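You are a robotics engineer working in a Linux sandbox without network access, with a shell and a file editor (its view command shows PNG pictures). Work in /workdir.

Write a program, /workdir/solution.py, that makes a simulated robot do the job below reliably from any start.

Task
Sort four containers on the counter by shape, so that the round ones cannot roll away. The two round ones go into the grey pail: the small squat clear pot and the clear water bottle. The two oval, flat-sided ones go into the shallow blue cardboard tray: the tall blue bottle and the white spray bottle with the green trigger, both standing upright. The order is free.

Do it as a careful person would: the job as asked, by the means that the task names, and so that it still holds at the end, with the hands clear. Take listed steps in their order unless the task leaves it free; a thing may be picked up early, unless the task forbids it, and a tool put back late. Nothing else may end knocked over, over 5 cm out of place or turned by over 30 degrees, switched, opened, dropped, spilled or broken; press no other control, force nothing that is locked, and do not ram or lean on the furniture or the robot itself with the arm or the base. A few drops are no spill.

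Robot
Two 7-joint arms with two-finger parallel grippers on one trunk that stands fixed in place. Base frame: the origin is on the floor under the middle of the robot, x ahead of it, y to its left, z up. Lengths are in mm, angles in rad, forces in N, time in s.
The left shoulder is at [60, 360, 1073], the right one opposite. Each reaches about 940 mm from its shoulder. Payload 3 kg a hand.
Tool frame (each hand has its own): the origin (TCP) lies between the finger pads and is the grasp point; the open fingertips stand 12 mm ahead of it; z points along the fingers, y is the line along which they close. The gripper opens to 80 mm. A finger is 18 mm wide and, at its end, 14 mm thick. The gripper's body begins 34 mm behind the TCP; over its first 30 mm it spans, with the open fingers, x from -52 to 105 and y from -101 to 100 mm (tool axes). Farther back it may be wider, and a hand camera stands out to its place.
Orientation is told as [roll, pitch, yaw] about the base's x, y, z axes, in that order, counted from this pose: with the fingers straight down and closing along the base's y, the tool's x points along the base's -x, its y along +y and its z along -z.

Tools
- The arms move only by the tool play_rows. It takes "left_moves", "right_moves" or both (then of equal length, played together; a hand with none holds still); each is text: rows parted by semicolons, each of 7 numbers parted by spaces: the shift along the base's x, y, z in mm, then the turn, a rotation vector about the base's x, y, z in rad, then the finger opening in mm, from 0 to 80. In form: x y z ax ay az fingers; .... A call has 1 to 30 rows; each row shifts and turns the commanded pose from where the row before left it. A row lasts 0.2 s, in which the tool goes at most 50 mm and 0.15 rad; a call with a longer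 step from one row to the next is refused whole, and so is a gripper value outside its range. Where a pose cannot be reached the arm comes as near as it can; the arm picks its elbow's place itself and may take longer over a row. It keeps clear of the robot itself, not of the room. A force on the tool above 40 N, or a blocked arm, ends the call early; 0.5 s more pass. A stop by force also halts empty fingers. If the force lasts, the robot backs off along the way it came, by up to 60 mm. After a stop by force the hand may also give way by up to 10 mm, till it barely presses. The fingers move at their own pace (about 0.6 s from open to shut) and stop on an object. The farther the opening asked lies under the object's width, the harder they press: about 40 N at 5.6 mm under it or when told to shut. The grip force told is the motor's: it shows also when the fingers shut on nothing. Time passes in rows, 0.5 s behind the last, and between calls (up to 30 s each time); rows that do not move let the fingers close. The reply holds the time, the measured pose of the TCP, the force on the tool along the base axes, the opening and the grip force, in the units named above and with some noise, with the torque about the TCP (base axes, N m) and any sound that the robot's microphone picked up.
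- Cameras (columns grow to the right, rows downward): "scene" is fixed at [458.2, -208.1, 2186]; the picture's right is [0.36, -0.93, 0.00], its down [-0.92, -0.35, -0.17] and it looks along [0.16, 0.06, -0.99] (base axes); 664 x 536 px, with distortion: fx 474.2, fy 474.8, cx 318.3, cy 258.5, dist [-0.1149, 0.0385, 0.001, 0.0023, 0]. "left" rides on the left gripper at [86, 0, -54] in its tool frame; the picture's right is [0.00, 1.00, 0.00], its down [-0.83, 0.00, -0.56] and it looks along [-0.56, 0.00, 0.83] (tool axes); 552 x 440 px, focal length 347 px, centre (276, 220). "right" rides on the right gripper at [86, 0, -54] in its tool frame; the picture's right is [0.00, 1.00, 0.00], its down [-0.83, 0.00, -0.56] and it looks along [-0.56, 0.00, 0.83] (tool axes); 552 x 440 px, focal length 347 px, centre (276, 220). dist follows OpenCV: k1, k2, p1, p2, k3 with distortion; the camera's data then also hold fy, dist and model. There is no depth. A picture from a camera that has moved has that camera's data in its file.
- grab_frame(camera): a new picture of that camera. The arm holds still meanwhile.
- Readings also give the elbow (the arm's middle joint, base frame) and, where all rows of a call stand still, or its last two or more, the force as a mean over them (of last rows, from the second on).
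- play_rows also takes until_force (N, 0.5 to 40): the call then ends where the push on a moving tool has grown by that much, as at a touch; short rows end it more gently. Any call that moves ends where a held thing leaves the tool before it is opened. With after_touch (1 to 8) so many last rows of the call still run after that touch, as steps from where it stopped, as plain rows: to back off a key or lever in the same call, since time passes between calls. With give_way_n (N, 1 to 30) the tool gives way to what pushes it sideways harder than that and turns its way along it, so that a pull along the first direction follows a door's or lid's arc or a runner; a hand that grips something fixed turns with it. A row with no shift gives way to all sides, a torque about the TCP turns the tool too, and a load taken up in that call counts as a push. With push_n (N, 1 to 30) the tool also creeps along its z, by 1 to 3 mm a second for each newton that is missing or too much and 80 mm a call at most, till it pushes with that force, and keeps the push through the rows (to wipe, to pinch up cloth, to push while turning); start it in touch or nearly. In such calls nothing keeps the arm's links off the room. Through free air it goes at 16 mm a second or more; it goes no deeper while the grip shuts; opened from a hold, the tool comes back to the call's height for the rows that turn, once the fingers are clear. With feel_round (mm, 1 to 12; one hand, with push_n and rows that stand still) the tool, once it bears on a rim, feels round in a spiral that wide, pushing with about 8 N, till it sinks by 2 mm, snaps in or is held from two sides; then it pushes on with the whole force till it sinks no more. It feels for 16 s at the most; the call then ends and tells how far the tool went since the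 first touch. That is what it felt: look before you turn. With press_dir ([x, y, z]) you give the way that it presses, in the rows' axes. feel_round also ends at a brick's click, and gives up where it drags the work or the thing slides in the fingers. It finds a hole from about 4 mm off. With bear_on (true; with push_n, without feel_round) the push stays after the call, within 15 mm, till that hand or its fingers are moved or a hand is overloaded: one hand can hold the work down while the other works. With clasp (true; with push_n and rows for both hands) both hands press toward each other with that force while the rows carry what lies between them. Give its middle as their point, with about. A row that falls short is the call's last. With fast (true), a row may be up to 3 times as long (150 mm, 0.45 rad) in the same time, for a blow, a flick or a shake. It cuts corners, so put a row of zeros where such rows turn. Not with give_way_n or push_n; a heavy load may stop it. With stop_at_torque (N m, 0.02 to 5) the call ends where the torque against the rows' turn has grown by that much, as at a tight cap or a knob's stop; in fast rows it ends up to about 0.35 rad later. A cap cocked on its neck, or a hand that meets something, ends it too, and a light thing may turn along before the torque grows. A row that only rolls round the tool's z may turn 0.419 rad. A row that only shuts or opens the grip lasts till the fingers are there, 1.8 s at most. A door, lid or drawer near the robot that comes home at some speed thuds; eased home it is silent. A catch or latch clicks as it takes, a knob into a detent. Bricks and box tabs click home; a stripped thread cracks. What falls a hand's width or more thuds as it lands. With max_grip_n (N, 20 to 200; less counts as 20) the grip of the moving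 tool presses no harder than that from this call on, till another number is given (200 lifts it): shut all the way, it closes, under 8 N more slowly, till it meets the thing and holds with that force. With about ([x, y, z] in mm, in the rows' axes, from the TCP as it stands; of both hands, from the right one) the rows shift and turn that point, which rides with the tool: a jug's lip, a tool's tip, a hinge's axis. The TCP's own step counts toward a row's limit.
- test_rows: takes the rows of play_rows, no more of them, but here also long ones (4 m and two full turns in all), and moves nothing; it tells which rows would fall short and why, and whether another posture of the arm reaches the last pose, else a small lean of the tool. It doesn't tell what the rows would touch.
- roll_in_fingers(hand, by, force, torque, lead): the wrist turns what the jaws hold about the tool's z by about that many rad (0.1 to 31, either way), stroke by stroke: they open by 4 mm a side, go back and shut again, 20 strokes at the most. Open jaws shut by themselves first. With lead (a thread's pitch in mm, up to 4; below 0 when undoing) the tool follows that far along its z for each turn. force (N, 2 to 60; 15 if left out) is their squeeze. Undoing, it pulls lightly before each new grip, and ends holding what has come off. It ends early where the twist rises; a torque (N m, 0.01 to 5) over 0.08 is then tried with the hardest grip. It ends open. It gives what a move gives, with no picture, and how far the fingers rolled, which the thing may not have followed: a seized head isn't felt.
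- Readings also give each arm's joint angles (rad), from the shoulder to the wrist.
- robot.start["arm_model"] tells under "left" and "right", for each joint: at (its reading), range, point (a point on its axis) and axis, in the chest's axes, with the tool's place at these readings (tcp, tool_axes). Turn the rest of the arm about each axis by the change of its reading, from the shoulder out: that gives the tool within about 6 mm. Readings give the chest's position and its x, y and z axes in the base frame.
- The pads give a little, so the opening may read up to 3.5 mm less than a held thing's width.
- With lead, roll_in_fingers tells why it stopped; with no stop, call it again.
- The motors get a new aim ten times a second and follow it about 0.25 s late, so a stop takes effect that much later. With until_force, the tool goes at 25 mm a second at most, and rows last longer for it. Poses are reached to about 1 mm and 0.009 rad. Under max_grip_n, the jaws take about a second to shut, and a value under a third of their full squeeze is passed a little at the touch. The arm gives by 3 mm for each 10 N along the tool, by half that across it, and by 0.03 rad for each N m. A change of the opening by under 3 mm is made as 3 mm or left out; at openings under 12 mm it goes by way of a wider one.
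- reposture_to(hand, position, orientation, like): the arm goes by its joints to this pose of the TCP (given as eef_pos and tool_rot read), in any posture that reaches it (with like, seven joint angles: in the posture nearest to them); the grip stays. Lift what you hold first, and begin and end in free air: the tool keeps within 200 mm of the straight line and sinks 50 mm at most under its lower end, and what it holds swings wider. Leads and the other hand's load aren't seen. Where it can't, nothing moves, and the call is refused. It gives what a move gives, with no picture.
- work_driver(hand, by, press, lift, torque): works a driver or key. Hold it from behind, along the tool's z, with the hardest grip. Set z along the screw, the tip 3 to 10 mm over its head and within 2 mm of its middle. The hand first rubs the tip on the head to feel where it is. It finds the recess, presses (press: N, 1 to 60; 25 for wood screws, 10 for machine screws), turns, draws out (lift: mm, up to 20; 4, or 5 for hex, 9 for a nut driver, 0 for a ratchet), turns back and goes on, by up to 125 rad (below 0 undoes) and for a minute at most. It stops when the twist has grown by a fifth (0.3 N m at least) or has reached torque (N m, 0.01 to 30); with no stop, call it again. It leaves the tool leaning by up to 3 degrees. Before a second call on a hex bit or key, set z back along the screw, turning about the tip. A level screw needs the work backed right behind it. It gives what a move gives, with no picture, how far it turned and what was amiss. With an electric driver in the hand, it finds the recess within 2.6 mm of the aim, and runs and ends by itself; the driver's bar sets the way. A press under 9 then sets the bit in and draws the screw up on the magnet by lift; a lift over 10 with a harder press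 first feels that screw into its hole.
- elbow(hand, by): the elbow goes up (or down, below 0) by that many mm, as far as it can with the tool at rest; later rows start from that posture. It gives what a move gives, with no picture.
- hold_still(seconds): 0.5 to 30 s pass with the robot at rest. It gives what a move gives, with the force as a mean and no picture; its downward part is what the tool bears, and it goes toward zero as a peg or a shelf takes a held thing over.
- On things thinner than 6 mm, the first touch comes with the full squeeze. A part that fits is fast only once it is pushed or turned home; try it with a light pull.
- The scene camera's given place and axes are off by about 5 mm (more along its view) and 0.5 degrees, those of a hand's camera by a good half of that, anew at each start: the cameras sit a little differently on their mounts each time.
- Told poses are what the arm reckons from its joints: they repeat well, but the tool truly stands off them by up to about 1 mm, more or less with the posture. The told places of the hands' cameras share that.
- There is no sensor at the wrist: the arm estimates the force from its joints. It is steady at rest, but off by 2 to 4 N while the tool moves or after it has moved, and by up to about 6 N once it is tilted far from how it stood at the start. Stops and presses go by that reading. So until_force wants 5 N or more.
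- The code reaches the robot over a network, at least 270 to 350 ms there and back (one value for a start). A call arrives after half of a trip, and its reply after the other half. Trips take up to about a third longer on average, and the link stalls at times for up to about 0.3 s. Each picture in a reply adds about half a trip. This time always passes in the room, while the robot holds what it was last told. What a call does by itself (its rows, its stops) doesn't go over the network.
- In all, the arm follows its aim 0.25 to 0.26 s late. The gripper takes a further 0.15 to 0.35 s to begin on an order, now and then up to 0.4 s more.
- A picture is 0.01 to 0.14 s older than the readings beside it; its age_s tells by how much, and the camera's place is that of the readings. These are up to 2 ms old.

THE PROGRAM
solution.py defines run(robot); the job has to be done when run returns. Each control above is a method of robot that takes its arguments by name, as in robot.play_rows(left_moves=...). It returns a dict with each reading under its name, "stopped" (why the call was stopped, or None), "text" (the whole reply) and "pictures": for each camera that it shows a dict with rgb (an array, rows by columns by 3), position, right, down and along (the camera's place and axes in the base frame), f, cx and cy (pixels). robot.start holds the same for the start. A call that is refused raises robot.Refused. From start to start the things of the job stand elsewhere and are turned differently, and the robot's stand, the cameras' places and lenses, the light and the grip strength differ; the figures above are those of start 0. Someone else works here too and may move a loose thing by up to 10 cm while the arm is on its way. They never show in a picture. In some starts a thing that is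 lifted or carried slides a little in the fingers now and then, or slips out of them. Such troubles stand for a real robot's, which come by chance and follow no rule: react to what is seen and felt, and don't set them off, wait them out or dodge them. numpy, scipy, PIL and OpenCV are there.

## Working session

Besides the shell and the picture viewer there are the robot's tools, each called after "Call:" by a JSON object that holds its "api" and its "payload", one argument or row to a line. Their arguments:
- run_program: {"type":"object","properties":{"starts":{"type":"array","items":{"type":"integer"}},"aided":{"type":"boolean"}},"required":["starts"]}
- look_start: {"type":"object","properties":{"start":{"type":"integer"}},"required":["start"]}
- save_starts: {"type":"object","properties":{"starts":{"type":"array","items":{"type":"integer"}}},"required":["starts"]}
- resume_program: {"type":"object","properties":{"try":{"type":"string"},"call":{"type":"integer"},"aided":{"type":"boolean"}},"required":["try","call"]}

Start 0 reads:
t: 0.0
left_eef_pos: [481.0, 63.0, 1319.1]
left_tool_rot: [0.002, 0.0, 0.0]
left_force: [0.0, 0.0, 0.0]
left_ft_torque: [0.0, 0.0, 0.0]
left_opening: 80.1
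left_finger_force: 0.0
left_joint angles: [0.517, -0.08, 0.091, 1.52, 0.007, 1.702, 0.609]
left_elbow: [105.9, 324.9, 1395.0]
right_eef_pos: [405.0, -268.0, 1383.3]
right_tool_rot: [0.0, 0.002, 0.0]
right_force: [0.0, 0.0, 0.0]
right_ft_torque: [0.0, 0.0, 0.0]
right_opening: 80.1
right_finger_force: 0.0
right_joint angles: [0.099, -0.475, 0.101, 1.724, 0.049, 1.892, 0.206]
right_elbow: [-12.0, -358.9, 1392.2]
chest position: [0.0, -0.0, 1072.8]
chest axes: [[1.0, 0.0, 0.0], [0.0, 1.0, 0.0], [0.0, 0.0, 1.0]]
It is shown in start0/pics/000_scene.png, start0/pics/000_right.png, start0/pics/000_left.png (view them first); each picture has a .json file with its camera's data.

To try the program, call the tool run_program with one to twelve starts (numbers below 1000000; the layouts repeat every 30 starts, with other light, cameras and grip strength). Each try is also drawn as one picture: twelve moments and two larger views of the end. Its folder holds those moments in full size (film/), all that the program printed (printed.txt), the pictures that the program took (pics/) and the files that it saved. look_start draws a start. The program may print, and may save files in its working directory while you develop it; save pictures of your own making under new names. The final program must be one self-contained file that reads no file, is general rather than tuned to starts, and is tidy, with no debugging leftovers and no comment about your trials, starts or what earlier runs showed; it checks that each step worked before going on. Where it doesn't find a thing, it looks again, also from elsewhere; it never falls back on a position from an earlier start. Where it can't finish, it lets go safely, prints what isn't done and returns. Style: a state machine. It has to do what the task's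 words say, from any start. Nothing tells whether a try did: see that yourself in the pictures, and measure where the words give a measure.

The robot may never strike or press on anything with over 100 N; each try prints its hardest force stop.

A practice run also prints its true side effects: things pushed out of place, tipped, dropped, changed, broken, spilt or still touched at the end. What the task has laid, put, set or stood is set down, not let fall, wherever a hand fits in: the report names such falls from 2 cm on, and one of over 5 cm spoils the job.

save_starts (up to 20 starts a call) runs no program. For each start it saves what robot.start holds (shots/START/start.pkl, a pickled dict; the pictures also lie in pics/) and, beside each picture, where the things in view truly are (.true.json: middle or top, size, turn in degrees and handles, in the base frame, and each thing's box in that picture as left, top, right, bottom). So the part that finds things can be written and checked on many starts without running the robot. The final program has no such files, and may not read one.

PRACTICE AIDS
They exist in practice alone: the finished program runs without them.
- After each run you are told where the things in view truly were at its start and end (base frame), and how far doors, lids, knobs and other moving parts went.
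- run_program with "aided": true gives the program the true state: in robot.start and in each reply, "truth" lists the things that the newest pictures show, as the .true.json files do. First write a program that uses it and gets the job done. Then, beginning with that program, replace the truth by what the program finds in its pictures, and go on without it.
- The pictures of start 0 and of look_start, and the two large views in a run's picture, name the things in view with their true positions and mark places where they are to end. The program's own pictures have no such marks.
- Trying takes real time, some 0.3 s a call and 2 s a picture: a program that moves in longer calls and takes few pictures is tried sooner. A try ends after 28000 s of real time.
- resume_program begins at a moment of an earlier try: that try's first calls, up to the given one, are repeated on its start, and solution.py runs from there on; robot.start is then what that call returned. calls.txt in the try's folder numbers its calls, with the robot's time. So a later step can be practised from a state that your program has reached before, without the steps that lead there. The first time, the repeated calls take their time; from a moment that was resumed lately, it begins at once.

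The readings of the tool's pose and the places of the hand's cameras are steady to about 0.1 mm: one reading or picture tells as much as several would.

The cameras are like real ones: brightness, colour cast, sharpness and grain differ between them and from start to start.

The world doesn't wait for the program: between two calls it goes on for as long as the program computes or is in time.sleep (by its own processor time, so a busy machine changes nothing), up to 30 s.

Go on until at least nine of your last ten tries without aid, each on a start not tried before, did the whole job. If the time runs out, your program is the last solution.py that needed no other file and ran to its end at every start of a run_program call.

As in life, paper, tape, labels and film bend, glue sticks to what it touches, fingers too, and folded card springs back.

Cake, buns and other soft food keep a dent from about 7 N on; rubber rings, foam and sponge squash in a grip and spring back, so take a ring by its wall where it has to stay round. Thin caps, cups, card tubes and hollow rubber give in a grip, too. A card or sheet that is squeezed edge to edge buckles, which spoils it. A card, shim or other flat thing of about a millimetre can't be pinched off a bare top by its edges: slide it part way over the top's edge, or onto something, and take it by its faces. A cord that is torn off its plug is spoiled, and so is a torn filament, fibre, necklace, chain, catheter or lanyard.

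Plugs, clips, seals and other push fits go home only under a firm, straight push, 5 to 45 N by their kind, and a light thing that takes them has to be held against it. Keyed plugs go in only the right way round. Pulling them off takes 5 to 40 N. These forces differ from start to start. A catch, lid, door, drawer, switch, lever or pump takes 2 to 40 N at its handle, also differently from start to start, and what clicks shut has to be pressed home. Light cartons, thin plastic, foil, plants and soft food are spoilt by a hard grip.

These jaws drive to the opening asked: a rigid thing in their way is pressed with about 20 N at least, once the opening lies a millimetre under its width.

```bash
cd /workdir && ls -laR . | head -50 && cat start0/pics/*.json && nproc && free -g && python3 -V && pip list 2>/dev/null
```

```text
.:
total 16
drwxr-xr-x  4 agent agent 4096 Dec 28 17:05 .
drwxr-xr-x 22 root  root  4096 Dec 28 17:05 ..
drwxr-xr-x  2 agent agent 4096 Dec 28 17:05 pics
drwxr-xr-x  3 agent agent 4096 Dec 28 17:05 start0

./pics:
total 8
drwxr-xr-x 2 agent agent 4096 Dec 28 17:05 .
drwxr-xr-x 4 agent agent 4096 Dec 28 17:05 ..

./start0:
total 12
drwxr-xr-x 3 agent agent 4096 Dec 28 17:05 .
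drwxr-xr-x 4 agent agent 4096 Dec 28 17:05 ..
drwxr-xr-x 2 agent agent 4096 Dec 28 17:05 pics

./start0/pics:
total 1500
drwxr-xr-x 2 agent agent   4096 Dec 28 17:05 .
drwxr-xr-x 3 agent agent   4096 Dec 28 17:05 ..
-rw-r--r-- 1 agent agent    192 Jan  1  1970 000_left.json
-rw-r--r-- 1 agent agent 421073 Jan  1  1970 000_left.png
-rw-r--r-- 1 agent agent    194 Jan  1  1970 000_right.json
-rw-r--r-- 1 agent agent 428706 Jan  1  1970 000_right.png
-rw-r--r-- 1 agent agent    273 Jan  1  1970 000_scene.json
-rw-r--r-- 1 agent agent 663280 Jan  1  1970 000_scene.png
{"position": [394.3, 63.8, 1373.1], "right": [0.0007, 1.0, 0.0032], "down": [0.8269, -0.0024, 0.5624], "along": [0.5624, 0.0022, -0.8269], "f": 346.8, "cx": 276.0, "cy": 220.0, "age_s": 0.043}{"position": [318.0, -266.9, 1436.9], "right": [0.0015, 1.0, 0.0011], "down": [0.8276, -0.0019, 0.5614], "along": [0.5614, 0.0001, -0.8276], "f": 346.8, "cx": 276.0, "cy": 220.0, "age_s": 0.043}{"position": [458.2, -208.1, 2186.0], "right": [0.3574, -0.9339, 0.0], "down": [-0.9205, -0.3523, -0.169], "along": [0.1579, 0.0604, -0.9856], "f": 474.2, "cx": 318.3, "cy": 258.5, "fy": 474.8, "dist": [-0.1149, 0.0385, 0.001, 0.0023, 0], "model": "radial", "age_s": 0.037}2
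               total        used        free      shared  buff/cache   available
Mem:               3           0           3           0           0           3
Swap:              0           0           0
Python 3.13.15
```

View /workdir/start0/pics/000_scene.png

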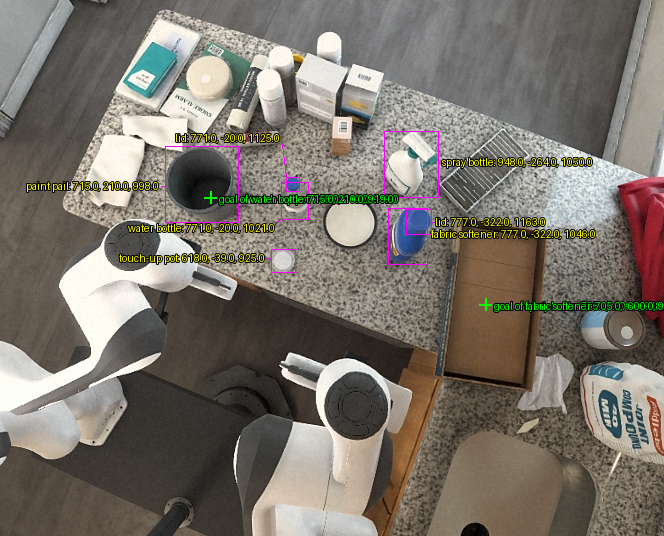

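View /workdir/start0/pics/000_right.png

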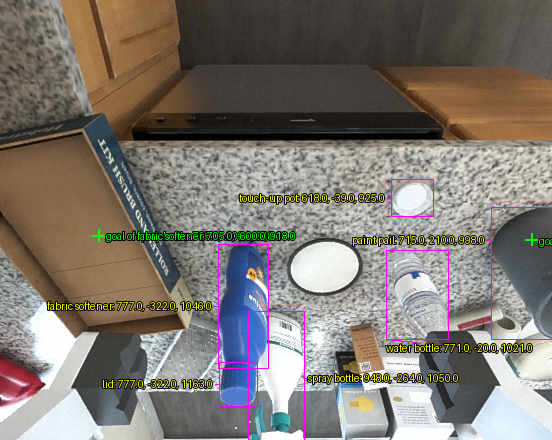

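View /workdir/start0/pics/000_left.png

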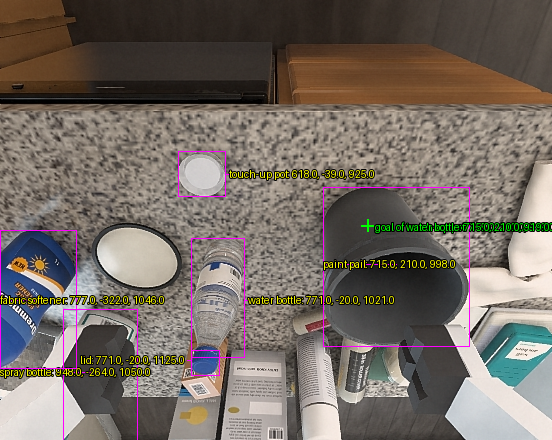

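Call:
{"api": "save_starts", "payload": {
  "starts": [0,1,2,3,4,5,6,7,8,9,10,11,12,13,14,15,16,17,18,19]
}}

```text
shots/0: start.pkl, pics/000_scene.true.json, pics/000_right.true.json, pics/000_left.true.json
shots/1: start.pkl, pics/000_scene.true.json, pics/000_right.true.json, pics/000_left.true.json
shots/2: start.pkl, pics/000_scene.true.json, pics/000_right.true.json, pics/000_left.true.json
shots/3: start.pkl, pics/000_scene.true.json, pics/000_right.true.json, pics/000_left.true.json
shots/4: start.pkl, pics/000_scene.true.json, pics/000_right.true.json, pics/000_left.true.json
shots/5: start.pkl, pics/000_scene.true.json, pics/000_right.true.json, pics/000_left.true.json
shots/6: start.pkl, pics/000_scene.true.json, pics/000_right.true.json, pics/000_left.true.json
shots/7: start.pkl, pics/000_scene.true.json, pics/000_right.true.json, pics/000_left.true.json
shots/8: start.pkl, pics/000_scene.true.json, pics/000_right.true.json, pics/000_left.true.json
shots/9: start.pkl, pics/000_scene.true.json, pics/000_right.true.json, pics/000_left.true.json
shots/10: start.pkl, pics/000_scene.true.json, pics/000_right.true.json, pics/000_left.true.json
shots/11: start.pkl, pics/000_scene.true.json, pics/000_right.true.json, pics/000_left.true.json
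shots/12: start.pkl, pics/000_scene.true.json, pics/000_right.true.json, pics/000_left.true.json
shots/13: start.pkl, pics/000_scene.true.json, pics/000_right.true.json, pics/000_left.true.json
shots/14: start.pkl, pics/000_scene.true.json, pics/000_right.true.json, pics/000_left.true.json
shots/15: start.pkl, pics/000_scene.true.json, pics/000_right.true.json, pics/000_left.true.json
shots/16: start.pkl, pics/000_scene.true.json, pics/000_right.true.json, pics/000_left.true.json
shots/17: start.pkl, pics/000_scene.true.json, pics/000_right.true.json, pics/000_left.true.json
shots/18: start.pkl, pics/000_scene.true.json, pics/000_right.true.json, pics/000_left.true.json
shots/19: start.pkl, pics/000_scene.true.json, pics/000_right.true.json, pics/000_left.true.json
```

```bash
cd /workdir && python3 -c "
import numpy, scipy, cv2, PIL
print(numpy.__version__, scipy.__version__, cv2.__version__, PIL.__version__)
import pkgutil
print([m.name for m in pkgutil.iter_modules() if 'site-packages' in str(m.module_finder)])
"; which gcc g++ cc
```

```text
2.3.5 1.16.1 4.12.0 12.3.0
['OpenGL', 'PIL', 'absl', 'etils', 'fsspec', 'glfw', 'importlib_resources', 'mujoco', 'numpy', 'scipy', 'typing_extensions', 'zipp']which: no gcc in (/usr/local/sbin:/usr/local/bin:/usr/sbin:/usr/bin:/sbin:/bin)
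which: no g++ in (/usr/local/sbin:/usr/local/bin:/usr/sbin:/usr/bin:/sbin:/bin)
which: no cc in (/usr/local/sbin:/usr/local/bin:/usr/sbin:/usr/bin:/sbin:/bin)
```

```bash
cd /workdir && ls shots/0 shots/0/pics && cat shots/0/pics/000_scene.true.json && echo && python3 -c "
import pickle, numpy as np
s=pickle.load(open('shots/0/start.pkl','rb'))
def show(d,ind=0):
    for k,v in d.items():
        if isinstance(v,dict):
            print(' '*ind+k+':'); show(v,ind+2)
        elif isinstance(v,np.ndarray) and v.size>20: print(' '*ind+k,v.shape,v.dtype)
        else: print(' '*ind+k,repr(v))
show(s)
"
```

```text
shots/0:
pics
start.pkl

shots/0/pics:
000_left.json
000_left.png
000_left.true.json
000_right.json
000_right.png
000_right.true.json
000_scene.json
000_scene.png
000_scene.true.json
{"time_s": 0.0, "things": [{"name": "spray bottle", "centre": [948.0, -264.0, 1050.0], "size": [111.0, 58.0, 270.0], "yaw": 59.0, "tilt": 0, "foot_top_z": [915.0, 1185.0], "box": [384, 131, 438, 197]}, {"name": "painting set box", "top": [705.0, -600.0, 918.0], "size": [400.0, 215.0], "yaw": -169.0}, {"name": "fabric softener", "centre": [777.0, -322.0, 1046.0], "size": [112.0, 66.0, 263.0], "yaw": -163.0, "tilt": 0, "foot_top_z": [915.0, 1178.0], "box": [388, 208, 427, 264]}, {"name": "touch-up pot", "centre": [618.0, -39.0, 925.0], "size": [66.0, 66.0, 20.0], "yaw": -170.0, "tilt": 0, "foot_top_z": [915.0, 934.0], "box": [271, 249, 295, 272]}, {"name": "pail grey", "top": [715.0, 210.0, 919.0], "size": [100.0, 100.0], "yaw": -12.0}, {"name": "water bottle", "centre": [771.0, -20.0, 1021.0], "size": [64.0, 64.0, 213.0], "yaw": 99.0, "tilt": 0, "foot_top_z": [915.0, 1128.0], "box": [281, 182, 308, 219]}, {"name": "lid", "centre": [771.0, -20.0, 1125.0], "size": [32.0, 32.0, 13.0], "yaw":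 99.0, "tilt": 0, "foot_top_z": [1118.0, 1131.0], "box": [286, 177, 299, 191]}, {"name": "lid", "centre": [777.0, -322.0, 1163.0], "size": [50.0, 50.0, 36.0], "yaw": -163.0, "tilt": 0, "foot_top_z": [1145.0, 1181.0], "box": [406, 209, 431, 234]}, {"name": "paint pail", "centre": [715.0, 210.0, 998.0], "size": [164.0, 160.0, 165.0], "yaw": -12.0, "tilt": 0, "foot_top_z": [915.0, 1080.0], "box": [165, 146, 238, 222]}]}
stopped None
text 't: 0.0\nleft_eef_pos: [481.0, 63.0, 1319.1]\nleft_tool_rot: [0.002, 0.0, 0.0]\nleft_force: [0.0, 0.0, 0.0]\nleft_ft_torque: [0.0, 0.0, 0.0]\nleft_opening: 80.1\nleft_finger_force: 0.0\nleft_joint angles: [0.517, -0.08, 0.091, 1.52, 0.007, 1.702, 0.609]\nleft_elbow: [105.9, 324.9, 1395.0]\nright_eef_pos: [405.0, -268.0, 1383.3]\nright_tool_rot: [0.0, 0.002, 0.0]\nright_force: [0.0, 0.0, 0.0]\nright_ft_torque: [0.0, 0.0, 0.0]\nright_opening: 80.1\nright_finger_force: 0.0\nright_joint angles: [0.099, -0.475, 0.101, 1.724, 0.049, 1.892, 0.206]\nright_elbow: [-12.0, -358.9, 1392.2]\nchest position: [0.0, -0.0, 1072.8]\nchest axes: [[1.0, 0.0, 0.0], [0.0, 1.0, 0.0], [0.0, 0.0, 1.0]]'
t 0.0
left_eef_pos [481.0, 63.0, 1319.1]
left_tool_rot [0.002, 0.0, 0.0]
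left_force [0.0, 0.0, 0.0]
left_ft_torque [0.0, 0.0, 0.0]
left_opening 80.1
left_finger_force 0.0
left_joint angles [0.517, -0.08, 0.091, 1.52, 0.007, 1.702, 0.609]
left_elbow [105.9, 324.9, 1395.0]
right_eef_pos [405.0, -268.0, 1383.3]
right_tool_rot [0.0, 0.002, 0.0]
right_force [0.0, 0.0, 0.0]
right_ft_torque [0.0, 0.0, 0.0]
right_opening 80.1
right_finger_force 0.0
right_joint angles [0.099, -0.475, 0.101, 1.724, 0.049, 1.892, 0.206]
right_elbow [-12.0, -358.9, 1392.2]
chest position [0.0, -0.0, 1072.8]
chest axes [[1.0, 0.0, 0.0], [0.0, 1.0, 0.0], [0.0, 0.0, 1.0]]
pictures:
  scene:
    position array([ 458.2, -208.1, 2186. ])
    right array([ 0.3574, -0.9339,  0.    ])
    down array([-0.9205, -0.3523, -0.169 ])
    along array([ 0.1579,  0.0604, -0.9856])
    f 474.2
    cx 318.3
    cy 258.5
    fy 474.8
    dist array([-0.1149,  0.0385,  0.001 ,  0.0023,  0.    ])
    model 'radial'
    age_s 0.037
    rgb (536, 664, 3) uint8
  right:
    position array([ 318. , -266.9, 1436.9])
    right array([0.0015, 1.    , 0.0011])
    down array([ 0.8276, -0.0019,  0.5614])
    along array([ 5.614e-01,  1.000e-04, -8.276e-01])
    f 346.8
    cx 276.0
    cy 220.0
    age_s 0.043
    rgb (440, 552, 3) uint8
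  left:
    position array([ 394.3,   63.8, 1373.1])
    right array([7.0e-04, 1.0e+00, 3.2e-03])
    down array([ 0.8269, -0.0024,  0.5624])
    along array([ 0.5624,  0.0022, -0.8269])
    f 346.8
    cx 276.0
    cy 220.0
    age_s 0.043
    rgb (440, 552, 3) uint8
arm_model:
  left:
    at [0.51714, -0.07994, 0.09111, 1.52036, 0.00628, 1.70135, 0.60929]
    range [[-2.86234, 2.86234], [-1.72788, 1.72788], [-2.86234, 2.86234], [0.10472, 3.03687], [-2.86234, 2.86234], [-0.57596, 3.12414], [-3.64774, 2.07694]]
    point [[60.0, 360.0, 0.0], [60.0, 360.0, 0.0], [38.1, 372.5, 315.0], [105.5, 325.5, 321.6], [408.7, 113.3, 453.1], [408.7, 113.3, 453.1], [480.9, 63.1, 346.1]]
    axis [[0.0, 0.0, -1.0], [0.4944, 0.8692, 0.0], [0.0694, -0.0395, -0.9968], [0.5712, 0.8208, 0.0073], [-0.8133, 0.5672, -0.1296], [0.5719, 0.8203, 0.0011], [-0.0001, -0.0013, 1.0]]
    slides [False, False, False, False, False, False, False]
    tcp [481.0, 63.2, 246.1]
    tool_axes [[-1.0, -0.0004, -0.0001], [-0.0004, 1.0, 0.0013], [0.0001, 0.0013, -1.0]]
  right:
    at [0.09896, -0.47438, 0.10175, 1.72369, 0.04817, 1.89124, 0.20543]
    range [[-2.86234, 2.86234], [-1.72788, 1.72788], [-2.86234, 2.86234], [0.10472, 3.03687], [-2.86234, 2.86234], [-0.57596, 3.12414], [-3.64774, 2.07694]]
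    point [[60.0, -360.0, 0.0], [60.0, -360.0, 0.0], [-83.7, -374.3, 281.1], [-11.8, -358.7, 318.6], [319.0, -285.9, 517.3], [319.0, -285.9, 517.3], [405.1, -268.1, 410.2]]
    axis [[0.0, 0.0, 1.0], [-0.0988, 0.9951, 0.0], [-0.4546, -0.0451, 0.8896], [-0.1882, 0.981, -0.0464], [0.9297, 0.1932, 0.3137], [-0.2032, 0.9791, -0.0006], [-0.0011, -0.0009, -1.0]]
    slides [False, False, False, False, False, False, False]
    tcp [405.0, -268.1, 310.2]
    tool_axes [[-1.0, 0.0007, 0.0011], [0.0007, 1.0, -0.0009], [-0.0011, -0.0009, -1.0]]
```

```bash
cd /workdir && mkdir -p dev view && cat > dev/mont.py <<'E'
import pickle, numpy as np, cv2, sys
def mont(ims, cols):
    h=max(i.shape[0] for i in ims); w=max(i.shape[1] for i in ims)
    rows=(len(ims)+cols-1)//cols
    out=np.zeros((rows*h,cols*w,3),np.uint8)
    for k,i in enumerate(ims):
        r,c=divmod(k,cols); out[r*h:r*h+i.shape[0],c*w:c*w+i.shape[1]]=i
    return out
if __name__=='__main__':
    cam=sys.argv[1]; ids=[int(a) for a in sys.argv[3:]]
    ims=[]
    for i in ids:
        s=pickle.load(open(f'shots/{i}/start.pkl','rb'))
        im=np.ascontiguousarray(s['pictures'][cam]['rgb'][:,:,::-1])
        cv2.putText(im,str(i),(5,25),0,0.8,(0,255,255),2)
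        ims.append(im)
    cv2.imwrite(sys.argv[2],mont(ims,3))
E
python3 dev/mont.py scene view/m1.png 0 1 2 3 4 5; python3 dev/mont.py scene view/m2.png 6 7 8 9 10 11; python3 dev/mont.py scene view/m3.png 12 13 14 15 16 17
```

```text
(no output)
```

View /workdir/view/m1.png

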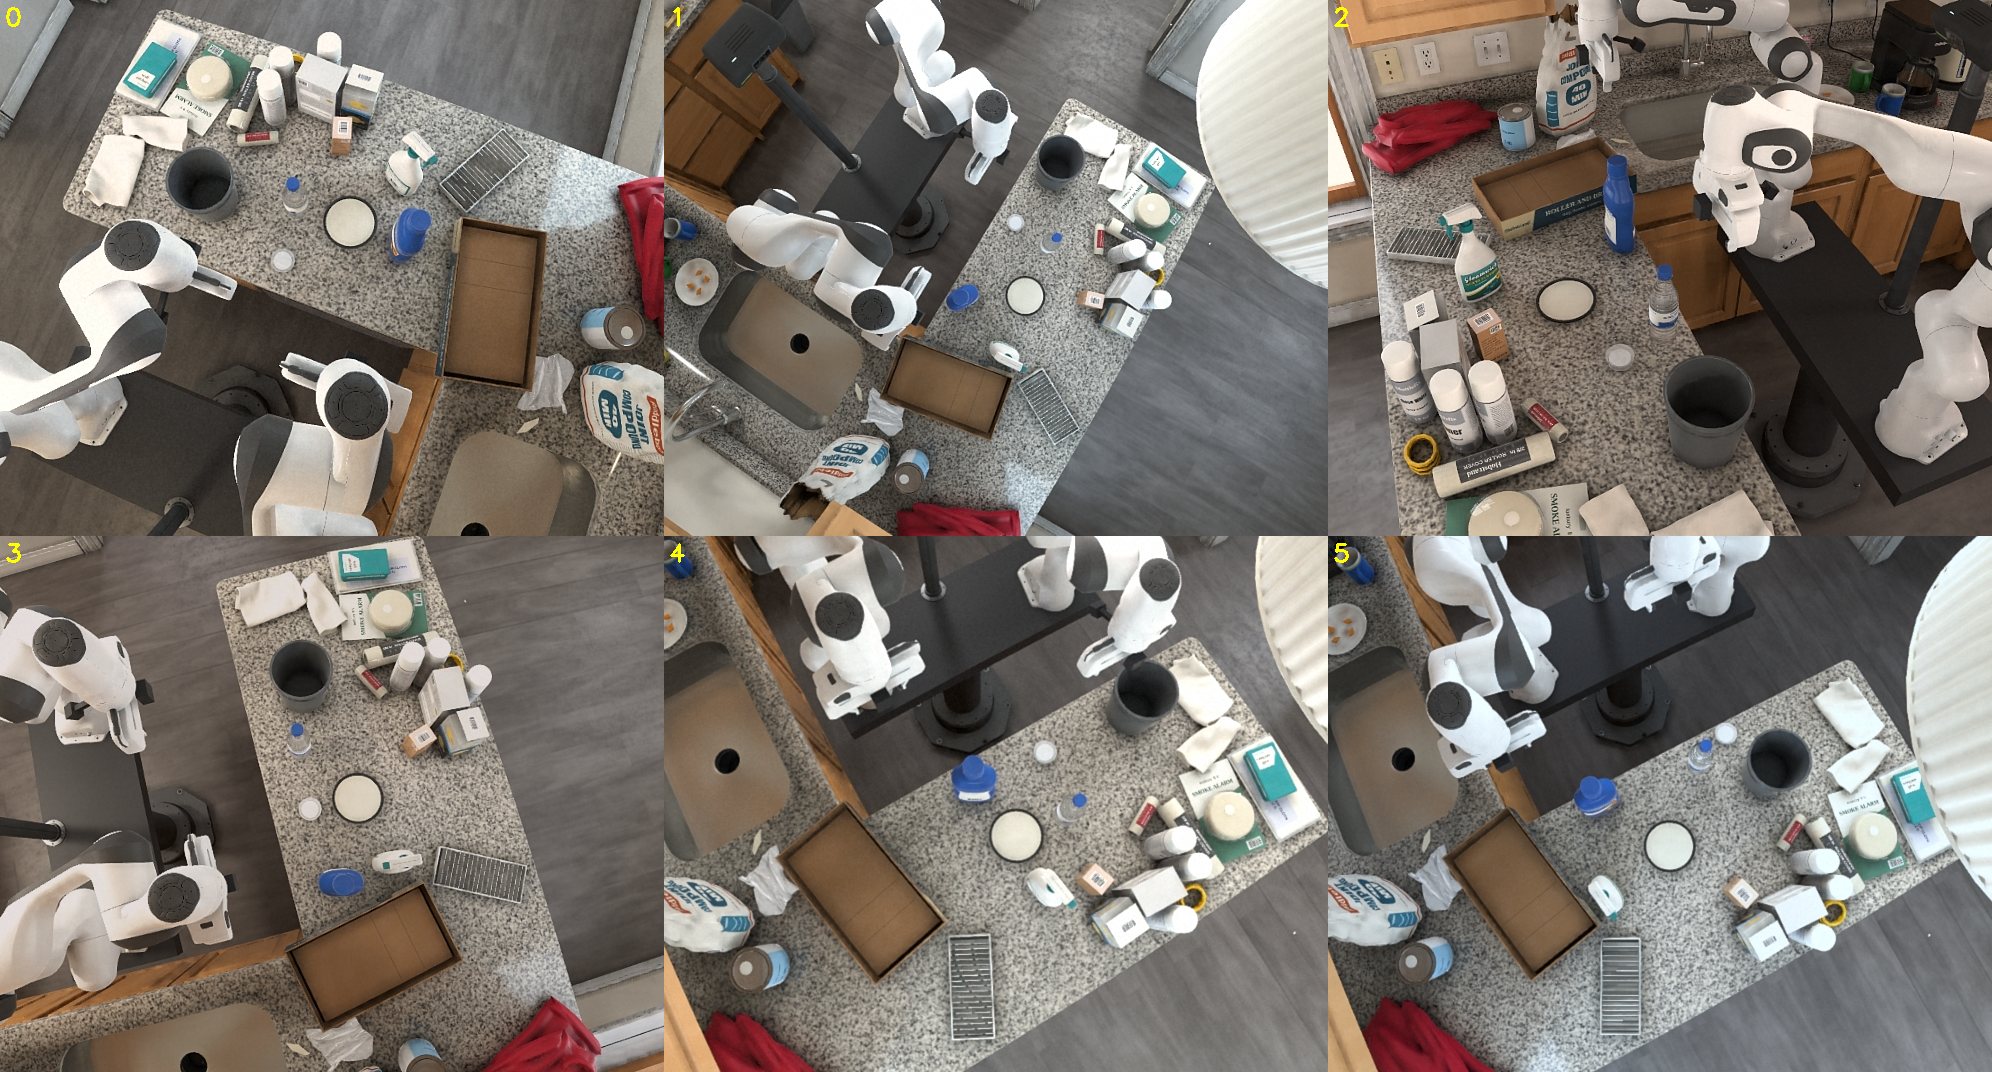

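View /workdir/view/m2.png

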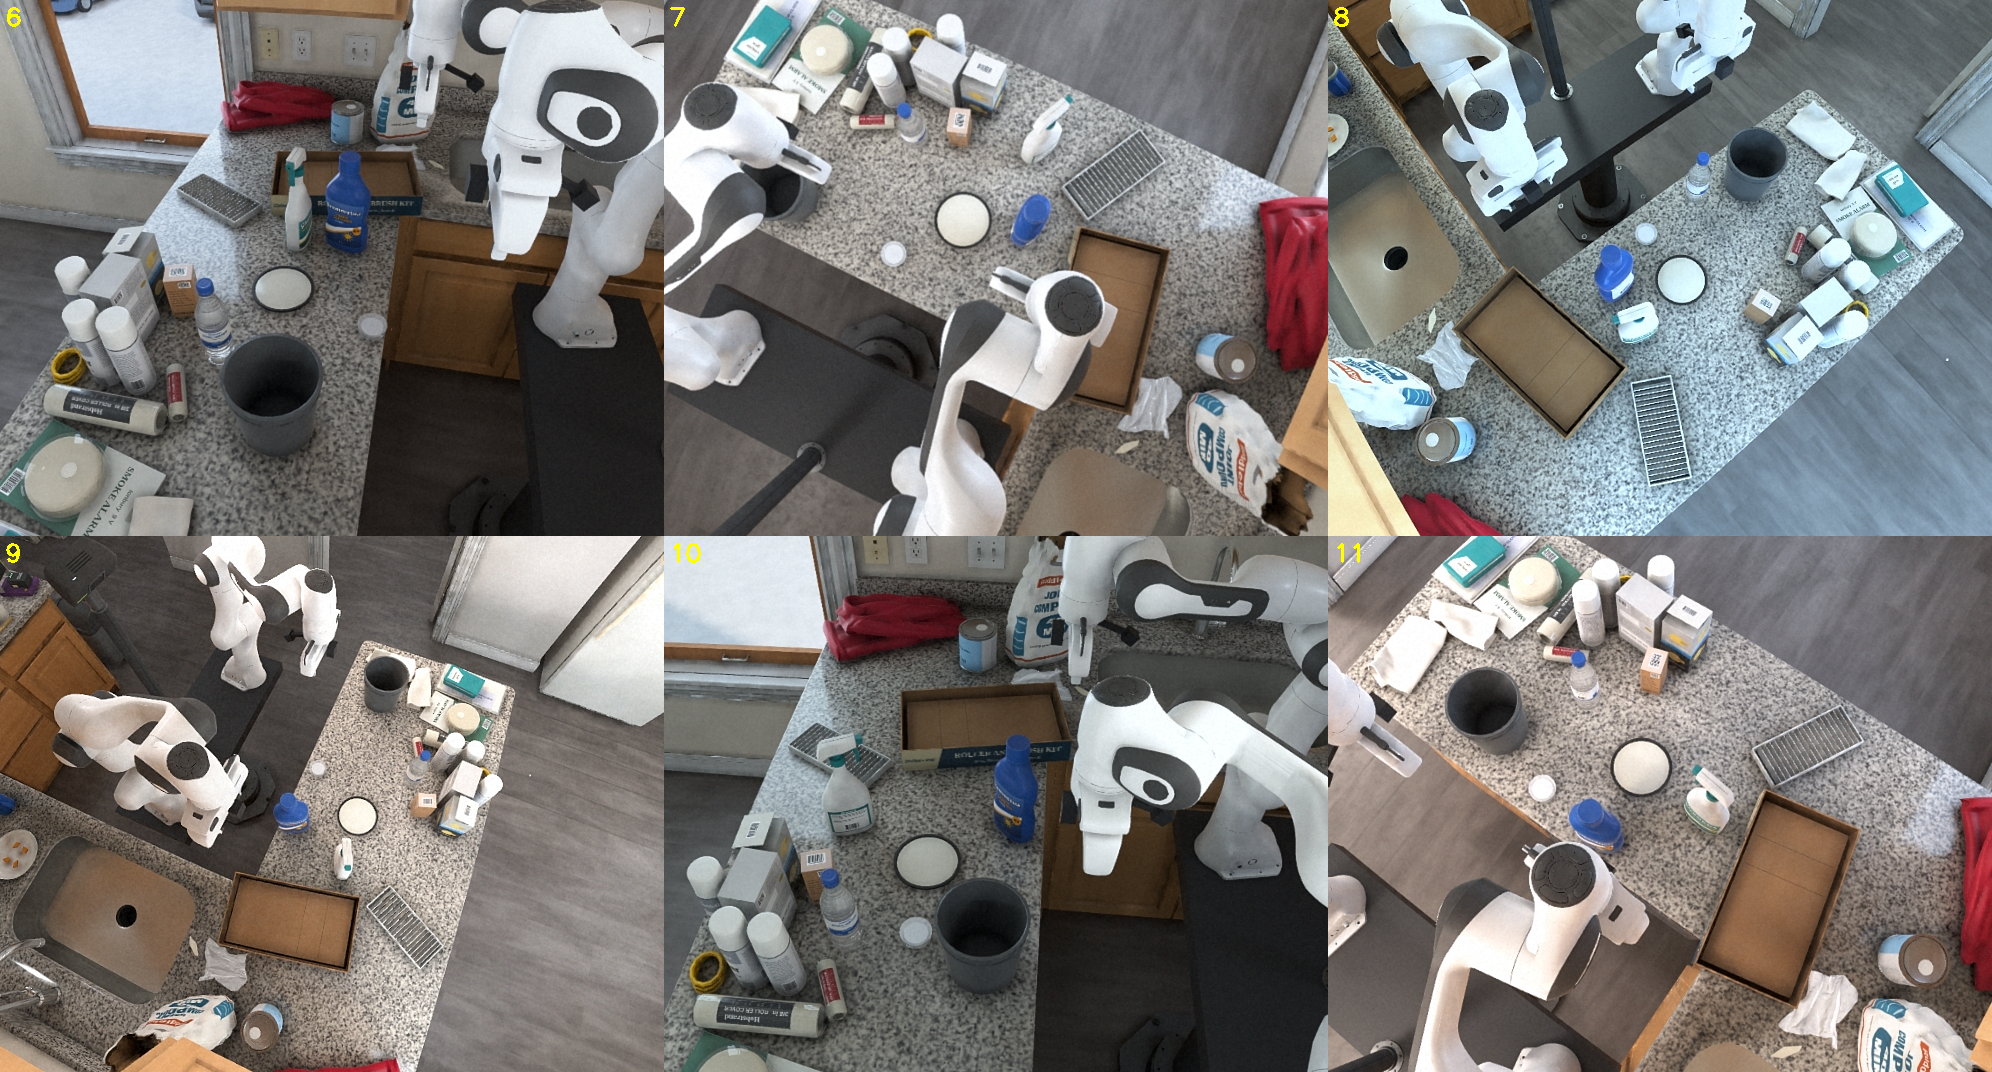

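View /workdir/view/m3.png

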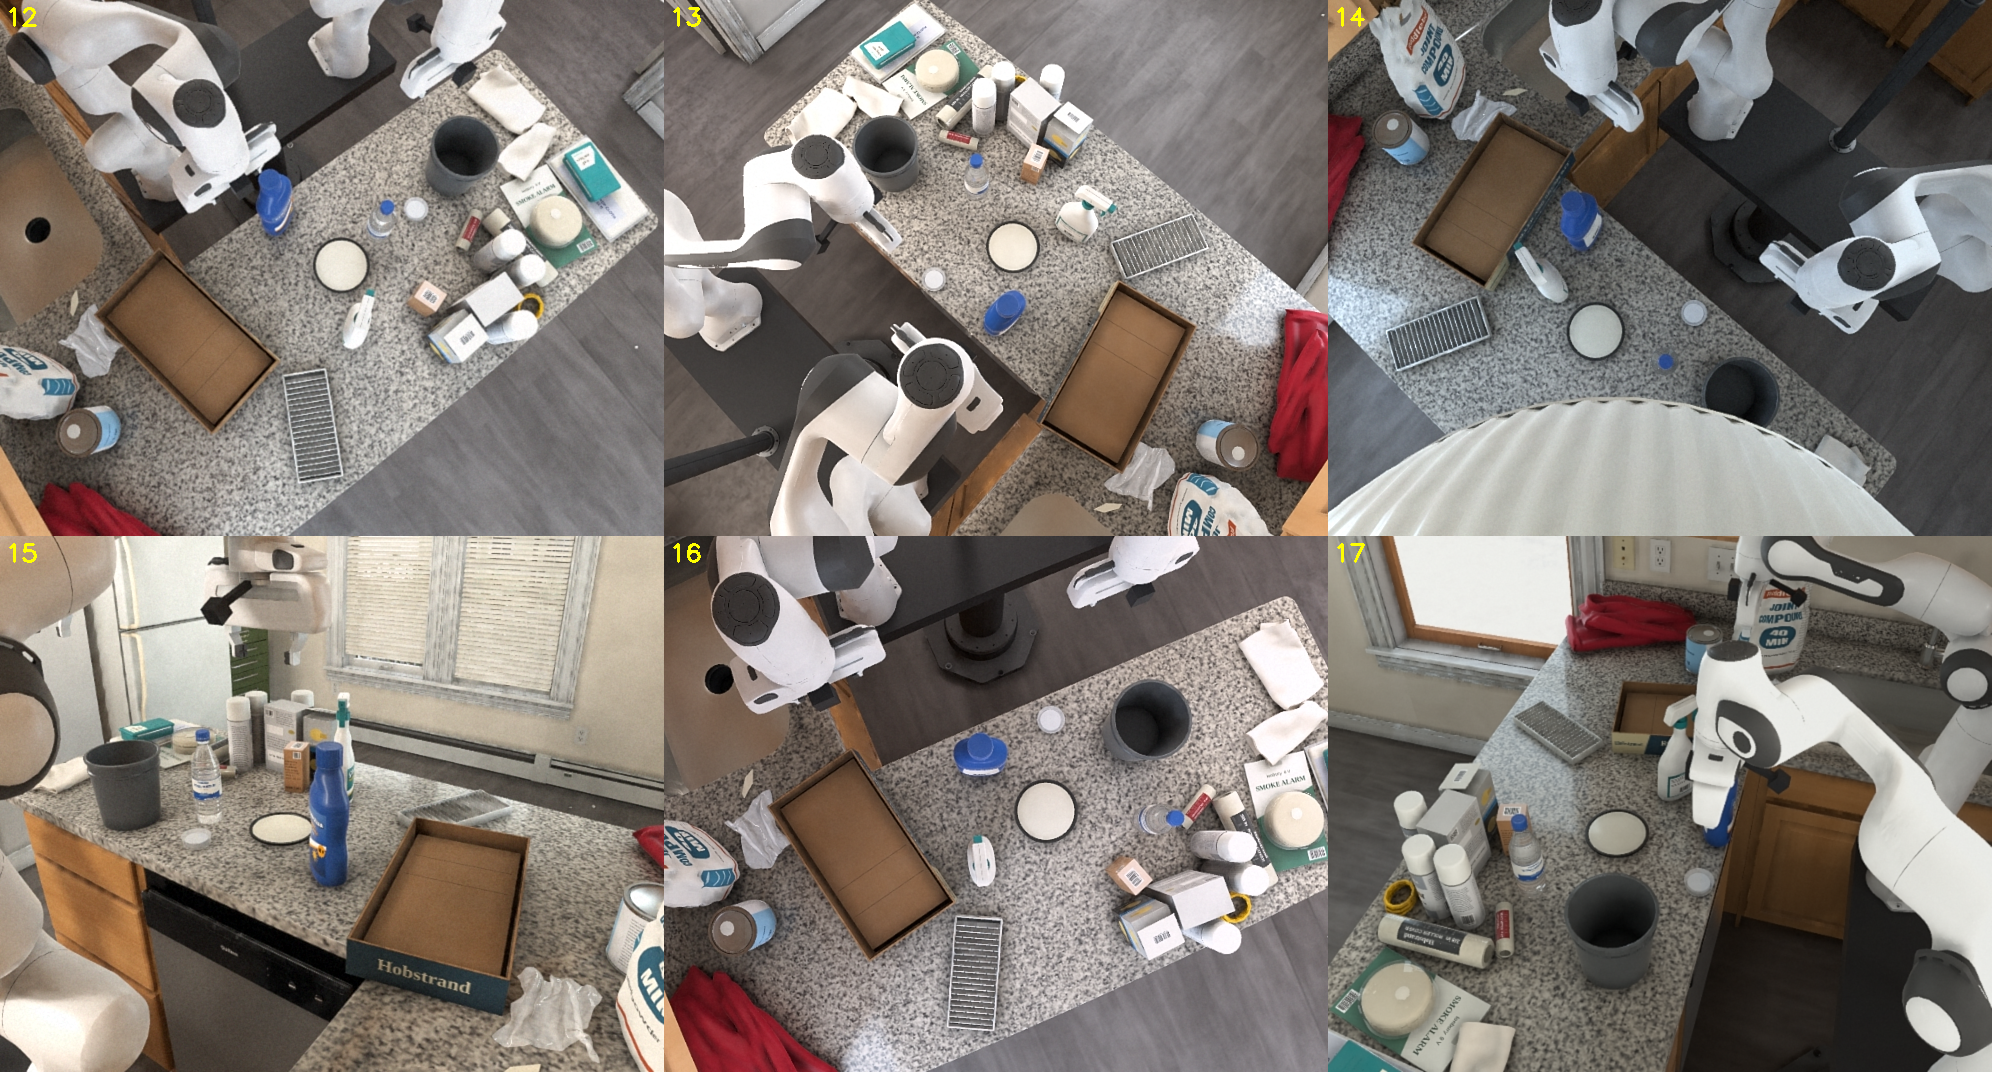

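```bash
cd /workdir && cat > dev/truth.py <<'E'
import json, glob, pickle, numpy as np
def truth(i):
    out={}
    for c in ('scene','left','right'):
        for t in json.load(open(f'/workdir/shots/{i}/pics/000_{c}.true.json'))['things']:
            n=t['name']
            if n=='lid': n='lid%d'%t['size'][0]
            out[n]=t
    return out
def start(i): return pickle.load(open(f'/workdir/shots/{i}/start.pkl','rb'))
if __name__=='__main__':
    names=set()
    for i in range(20):
        T=truth(i); names|=set(T); s=start(i)
        line=f'{i:2d} '
        for n in ('spray bottle','fabric softener','water bottle','touch-up pot','paint pail','painting set box'):
            t=T.get(n)
            if t is None: line+=' --- |'; continue
            p=t.get('centre',t.get('top'))
            line+=f"{p[0]:4.0f} {p[1]:4.0f} {p[2]:4.0f} y{t['yaw']:4.0f}|"
        print(line)
    print(names)
    for i in range(20):
        T=truth(i); s=start(i); c=s['pictures']['scene']
        print(i,[T[n]['size'] for n in ('spray bottle','fabric softener','water bottle','touch-up pot','paint pail') if n in T], T['paint pail']['foot_top_z'])
    for i in range(20):
        s=start(i); c=s['pictures']['scene']
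        print(i,s['left_eef_pos'],s['right_eef_pos'],s['chest position'],c['position'],c['f'],c['rgb'].shape,s['pictures']['left']['f'],s['pictures']['left']['rgb'].shape, 'dist' in s['pictures']['left'])
E
python3 dev/truth.py
```

```text
 0  948 -264 1050 y  59| 777 -322 1046 y-163| 771  -20 1021 y  99| 618  -39  925 y-170| 715  210  998 y -12| 705 -600  918 y-169|
 1  817 -336 1050 y-173| 594 -245 1046 y-120| 759   78 1021 y  96| 613   97  925 y -64| 638  346  998 y 134| 705 -550  918 y-169|
 2  929 -276 1050 y-160| 541 -334 1046 y -87| 550   12 1021 y-153| 668   49  925 y -11| 571  297  998 y 141| 655 -600  918 y-169|
 3  872 -372 1050 y  -5| 718 -384 1046 y -11| 710   11 1021 y -23| 693 -168  925 y -88| --- | 755 -600  918 y-169|
 4  893 -235 1050 y-173| 570 -257 1046 y-121| 755  -77 1021 y  96| 576  -32  925 y 164| 595  249  998 y   8| 655 -650  918 y-169|
 5  823 -436 1050 y-171| 582 -340 1046 y  85| 613  -36 1021 y  66| 571   85  925 y 148| --- | 705 -650  918 y-169|
 6  788 -355 1050 y -94| 664 -364 1046 y 163| 870   37 1021 y-154| 562  -91  925 y 103| --- | 705 -600  918 y-169|
 7  895 -220 1050 y 155| 691 -278 1046 y  -3| 782   86 1021 y  31| 479    1  925 y  70| 499  315  998 y 129| 555 -550  918 y-169|
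 8  774 -362 1050 y  72| 634 -325 1046 y -81| 553   37 1021 y 131| 566 -165  925 y 180| 617  191  998 y 173| 655 -600  918 y-169|
 9  796 -360 1050 y 113| 583 -287 1046 y  28| 925   40 1021 y  89| 582  -55  925 y-129| 701  341  998 y  87| 705 -600  918 y-169|
10  974 -208 1050 y  22| 603 -241 1046 y 131| 918   82 1021 y-146| 779   64  925 y  84| 641  108  998 y   4| 705 -550  918 y-169|
11  770 -311 1050 y -97| 592 -142 1046 y -81| 856   92 1021 y 174| 604   39  925 y -56| --- | 705 -550  918 y-169|
12  785 -194 1050 y -55| 428 -174 1046 y 118| 622    9 1021 y  10| 636  130  925 y 108| 608  279  998 y-173| 555 -550  918 y-169|
13  888 -264 1050 y  96| 567 -281 1046 y 177| 789   13 1021 y  26| 520  -75  925 y -56| 679  233  998 y  77| 655 -600  918 y-169|
14  766 -339 1050 y  73| 606 -365 1046 y  15| 728    5 1021 y  53| 587  -13  925 y 145| 677  180  998 y 126| 705 -600  918 y-169|
15  948 -198 1050 y  27| 646 -352 1046 y-132| 684    3 1021 y -59| 583  -54  925 y  -9| --- | 655 -600  918 y-169|
16  824 -354 1050 y -17| 618 -266 1046 y-112| 898   35 1021 y -15| 593  -75  925 y 138| 696   92  998 y-177| 705 -600  918 y-169|
17  635 -354 1050 y  51| 513 -249 1046 y -78| 863   28 1021 y-126| 518  -79  925 y-112| 635  144  998 y -88| 655 -600  918 y-169|
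18  890 -165 1050 y  99| 529 -153 1046 y  71| 784   71 1021 y -19| 524  113  925 y-120| --- | 655 -550  918 y-169|
19  627 -194 1050 y-167| 698 -312 1046 y-159| 863    6 1021 y-151| 739  -35  925 y -85| 629  148  998 y  14| 705 -600  918 y-169|
{'lid50', 'spray bottle', 'paint pail', 'spray bottle trigger', 'pail grey', 'spray paint can', 'painting set box', 'lid32', 'fabric softener', 'water bottle', 'touch-up pot'}
0 [[111.0, 58.0, 270.0], [112.0, 66.0, 263.0], [64.0, 64.0, 213.0], [66.0, 66.0, 20.0], [164.0, 160.0, 165.0]] [915.0, 1080.0]
1 [[111.0, 58.0, 270.0], [112.0, 66.0, 263.0], [64.0, 64.0, 213.0], [66.0, 66.0, 20.0], [164.0, 160.0, 165.0]] [915.0, 1080.0]
2 [[111.0, 58.0, 270.0], [112.0, 66.0, 263.0], [64.0, 64.0, 213.0], [66.0, 66.0, 20.0], [164.0, 160.0, 165.0]] [915.0, 1080.0]Traceback (most recent call last):
  File "/workdir/dev/truth.py", line 25, in <module>
    print(i,[T[n]['size'] for n in ('spray bottle','fabric softener','water bottle','touch-up pot','paint pail') if n in T], T['paint pail']['foot_top_z'])
                                                                                                                             ~^^^^^^^^^^^^^^
KeyError: 'paint pail'
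```

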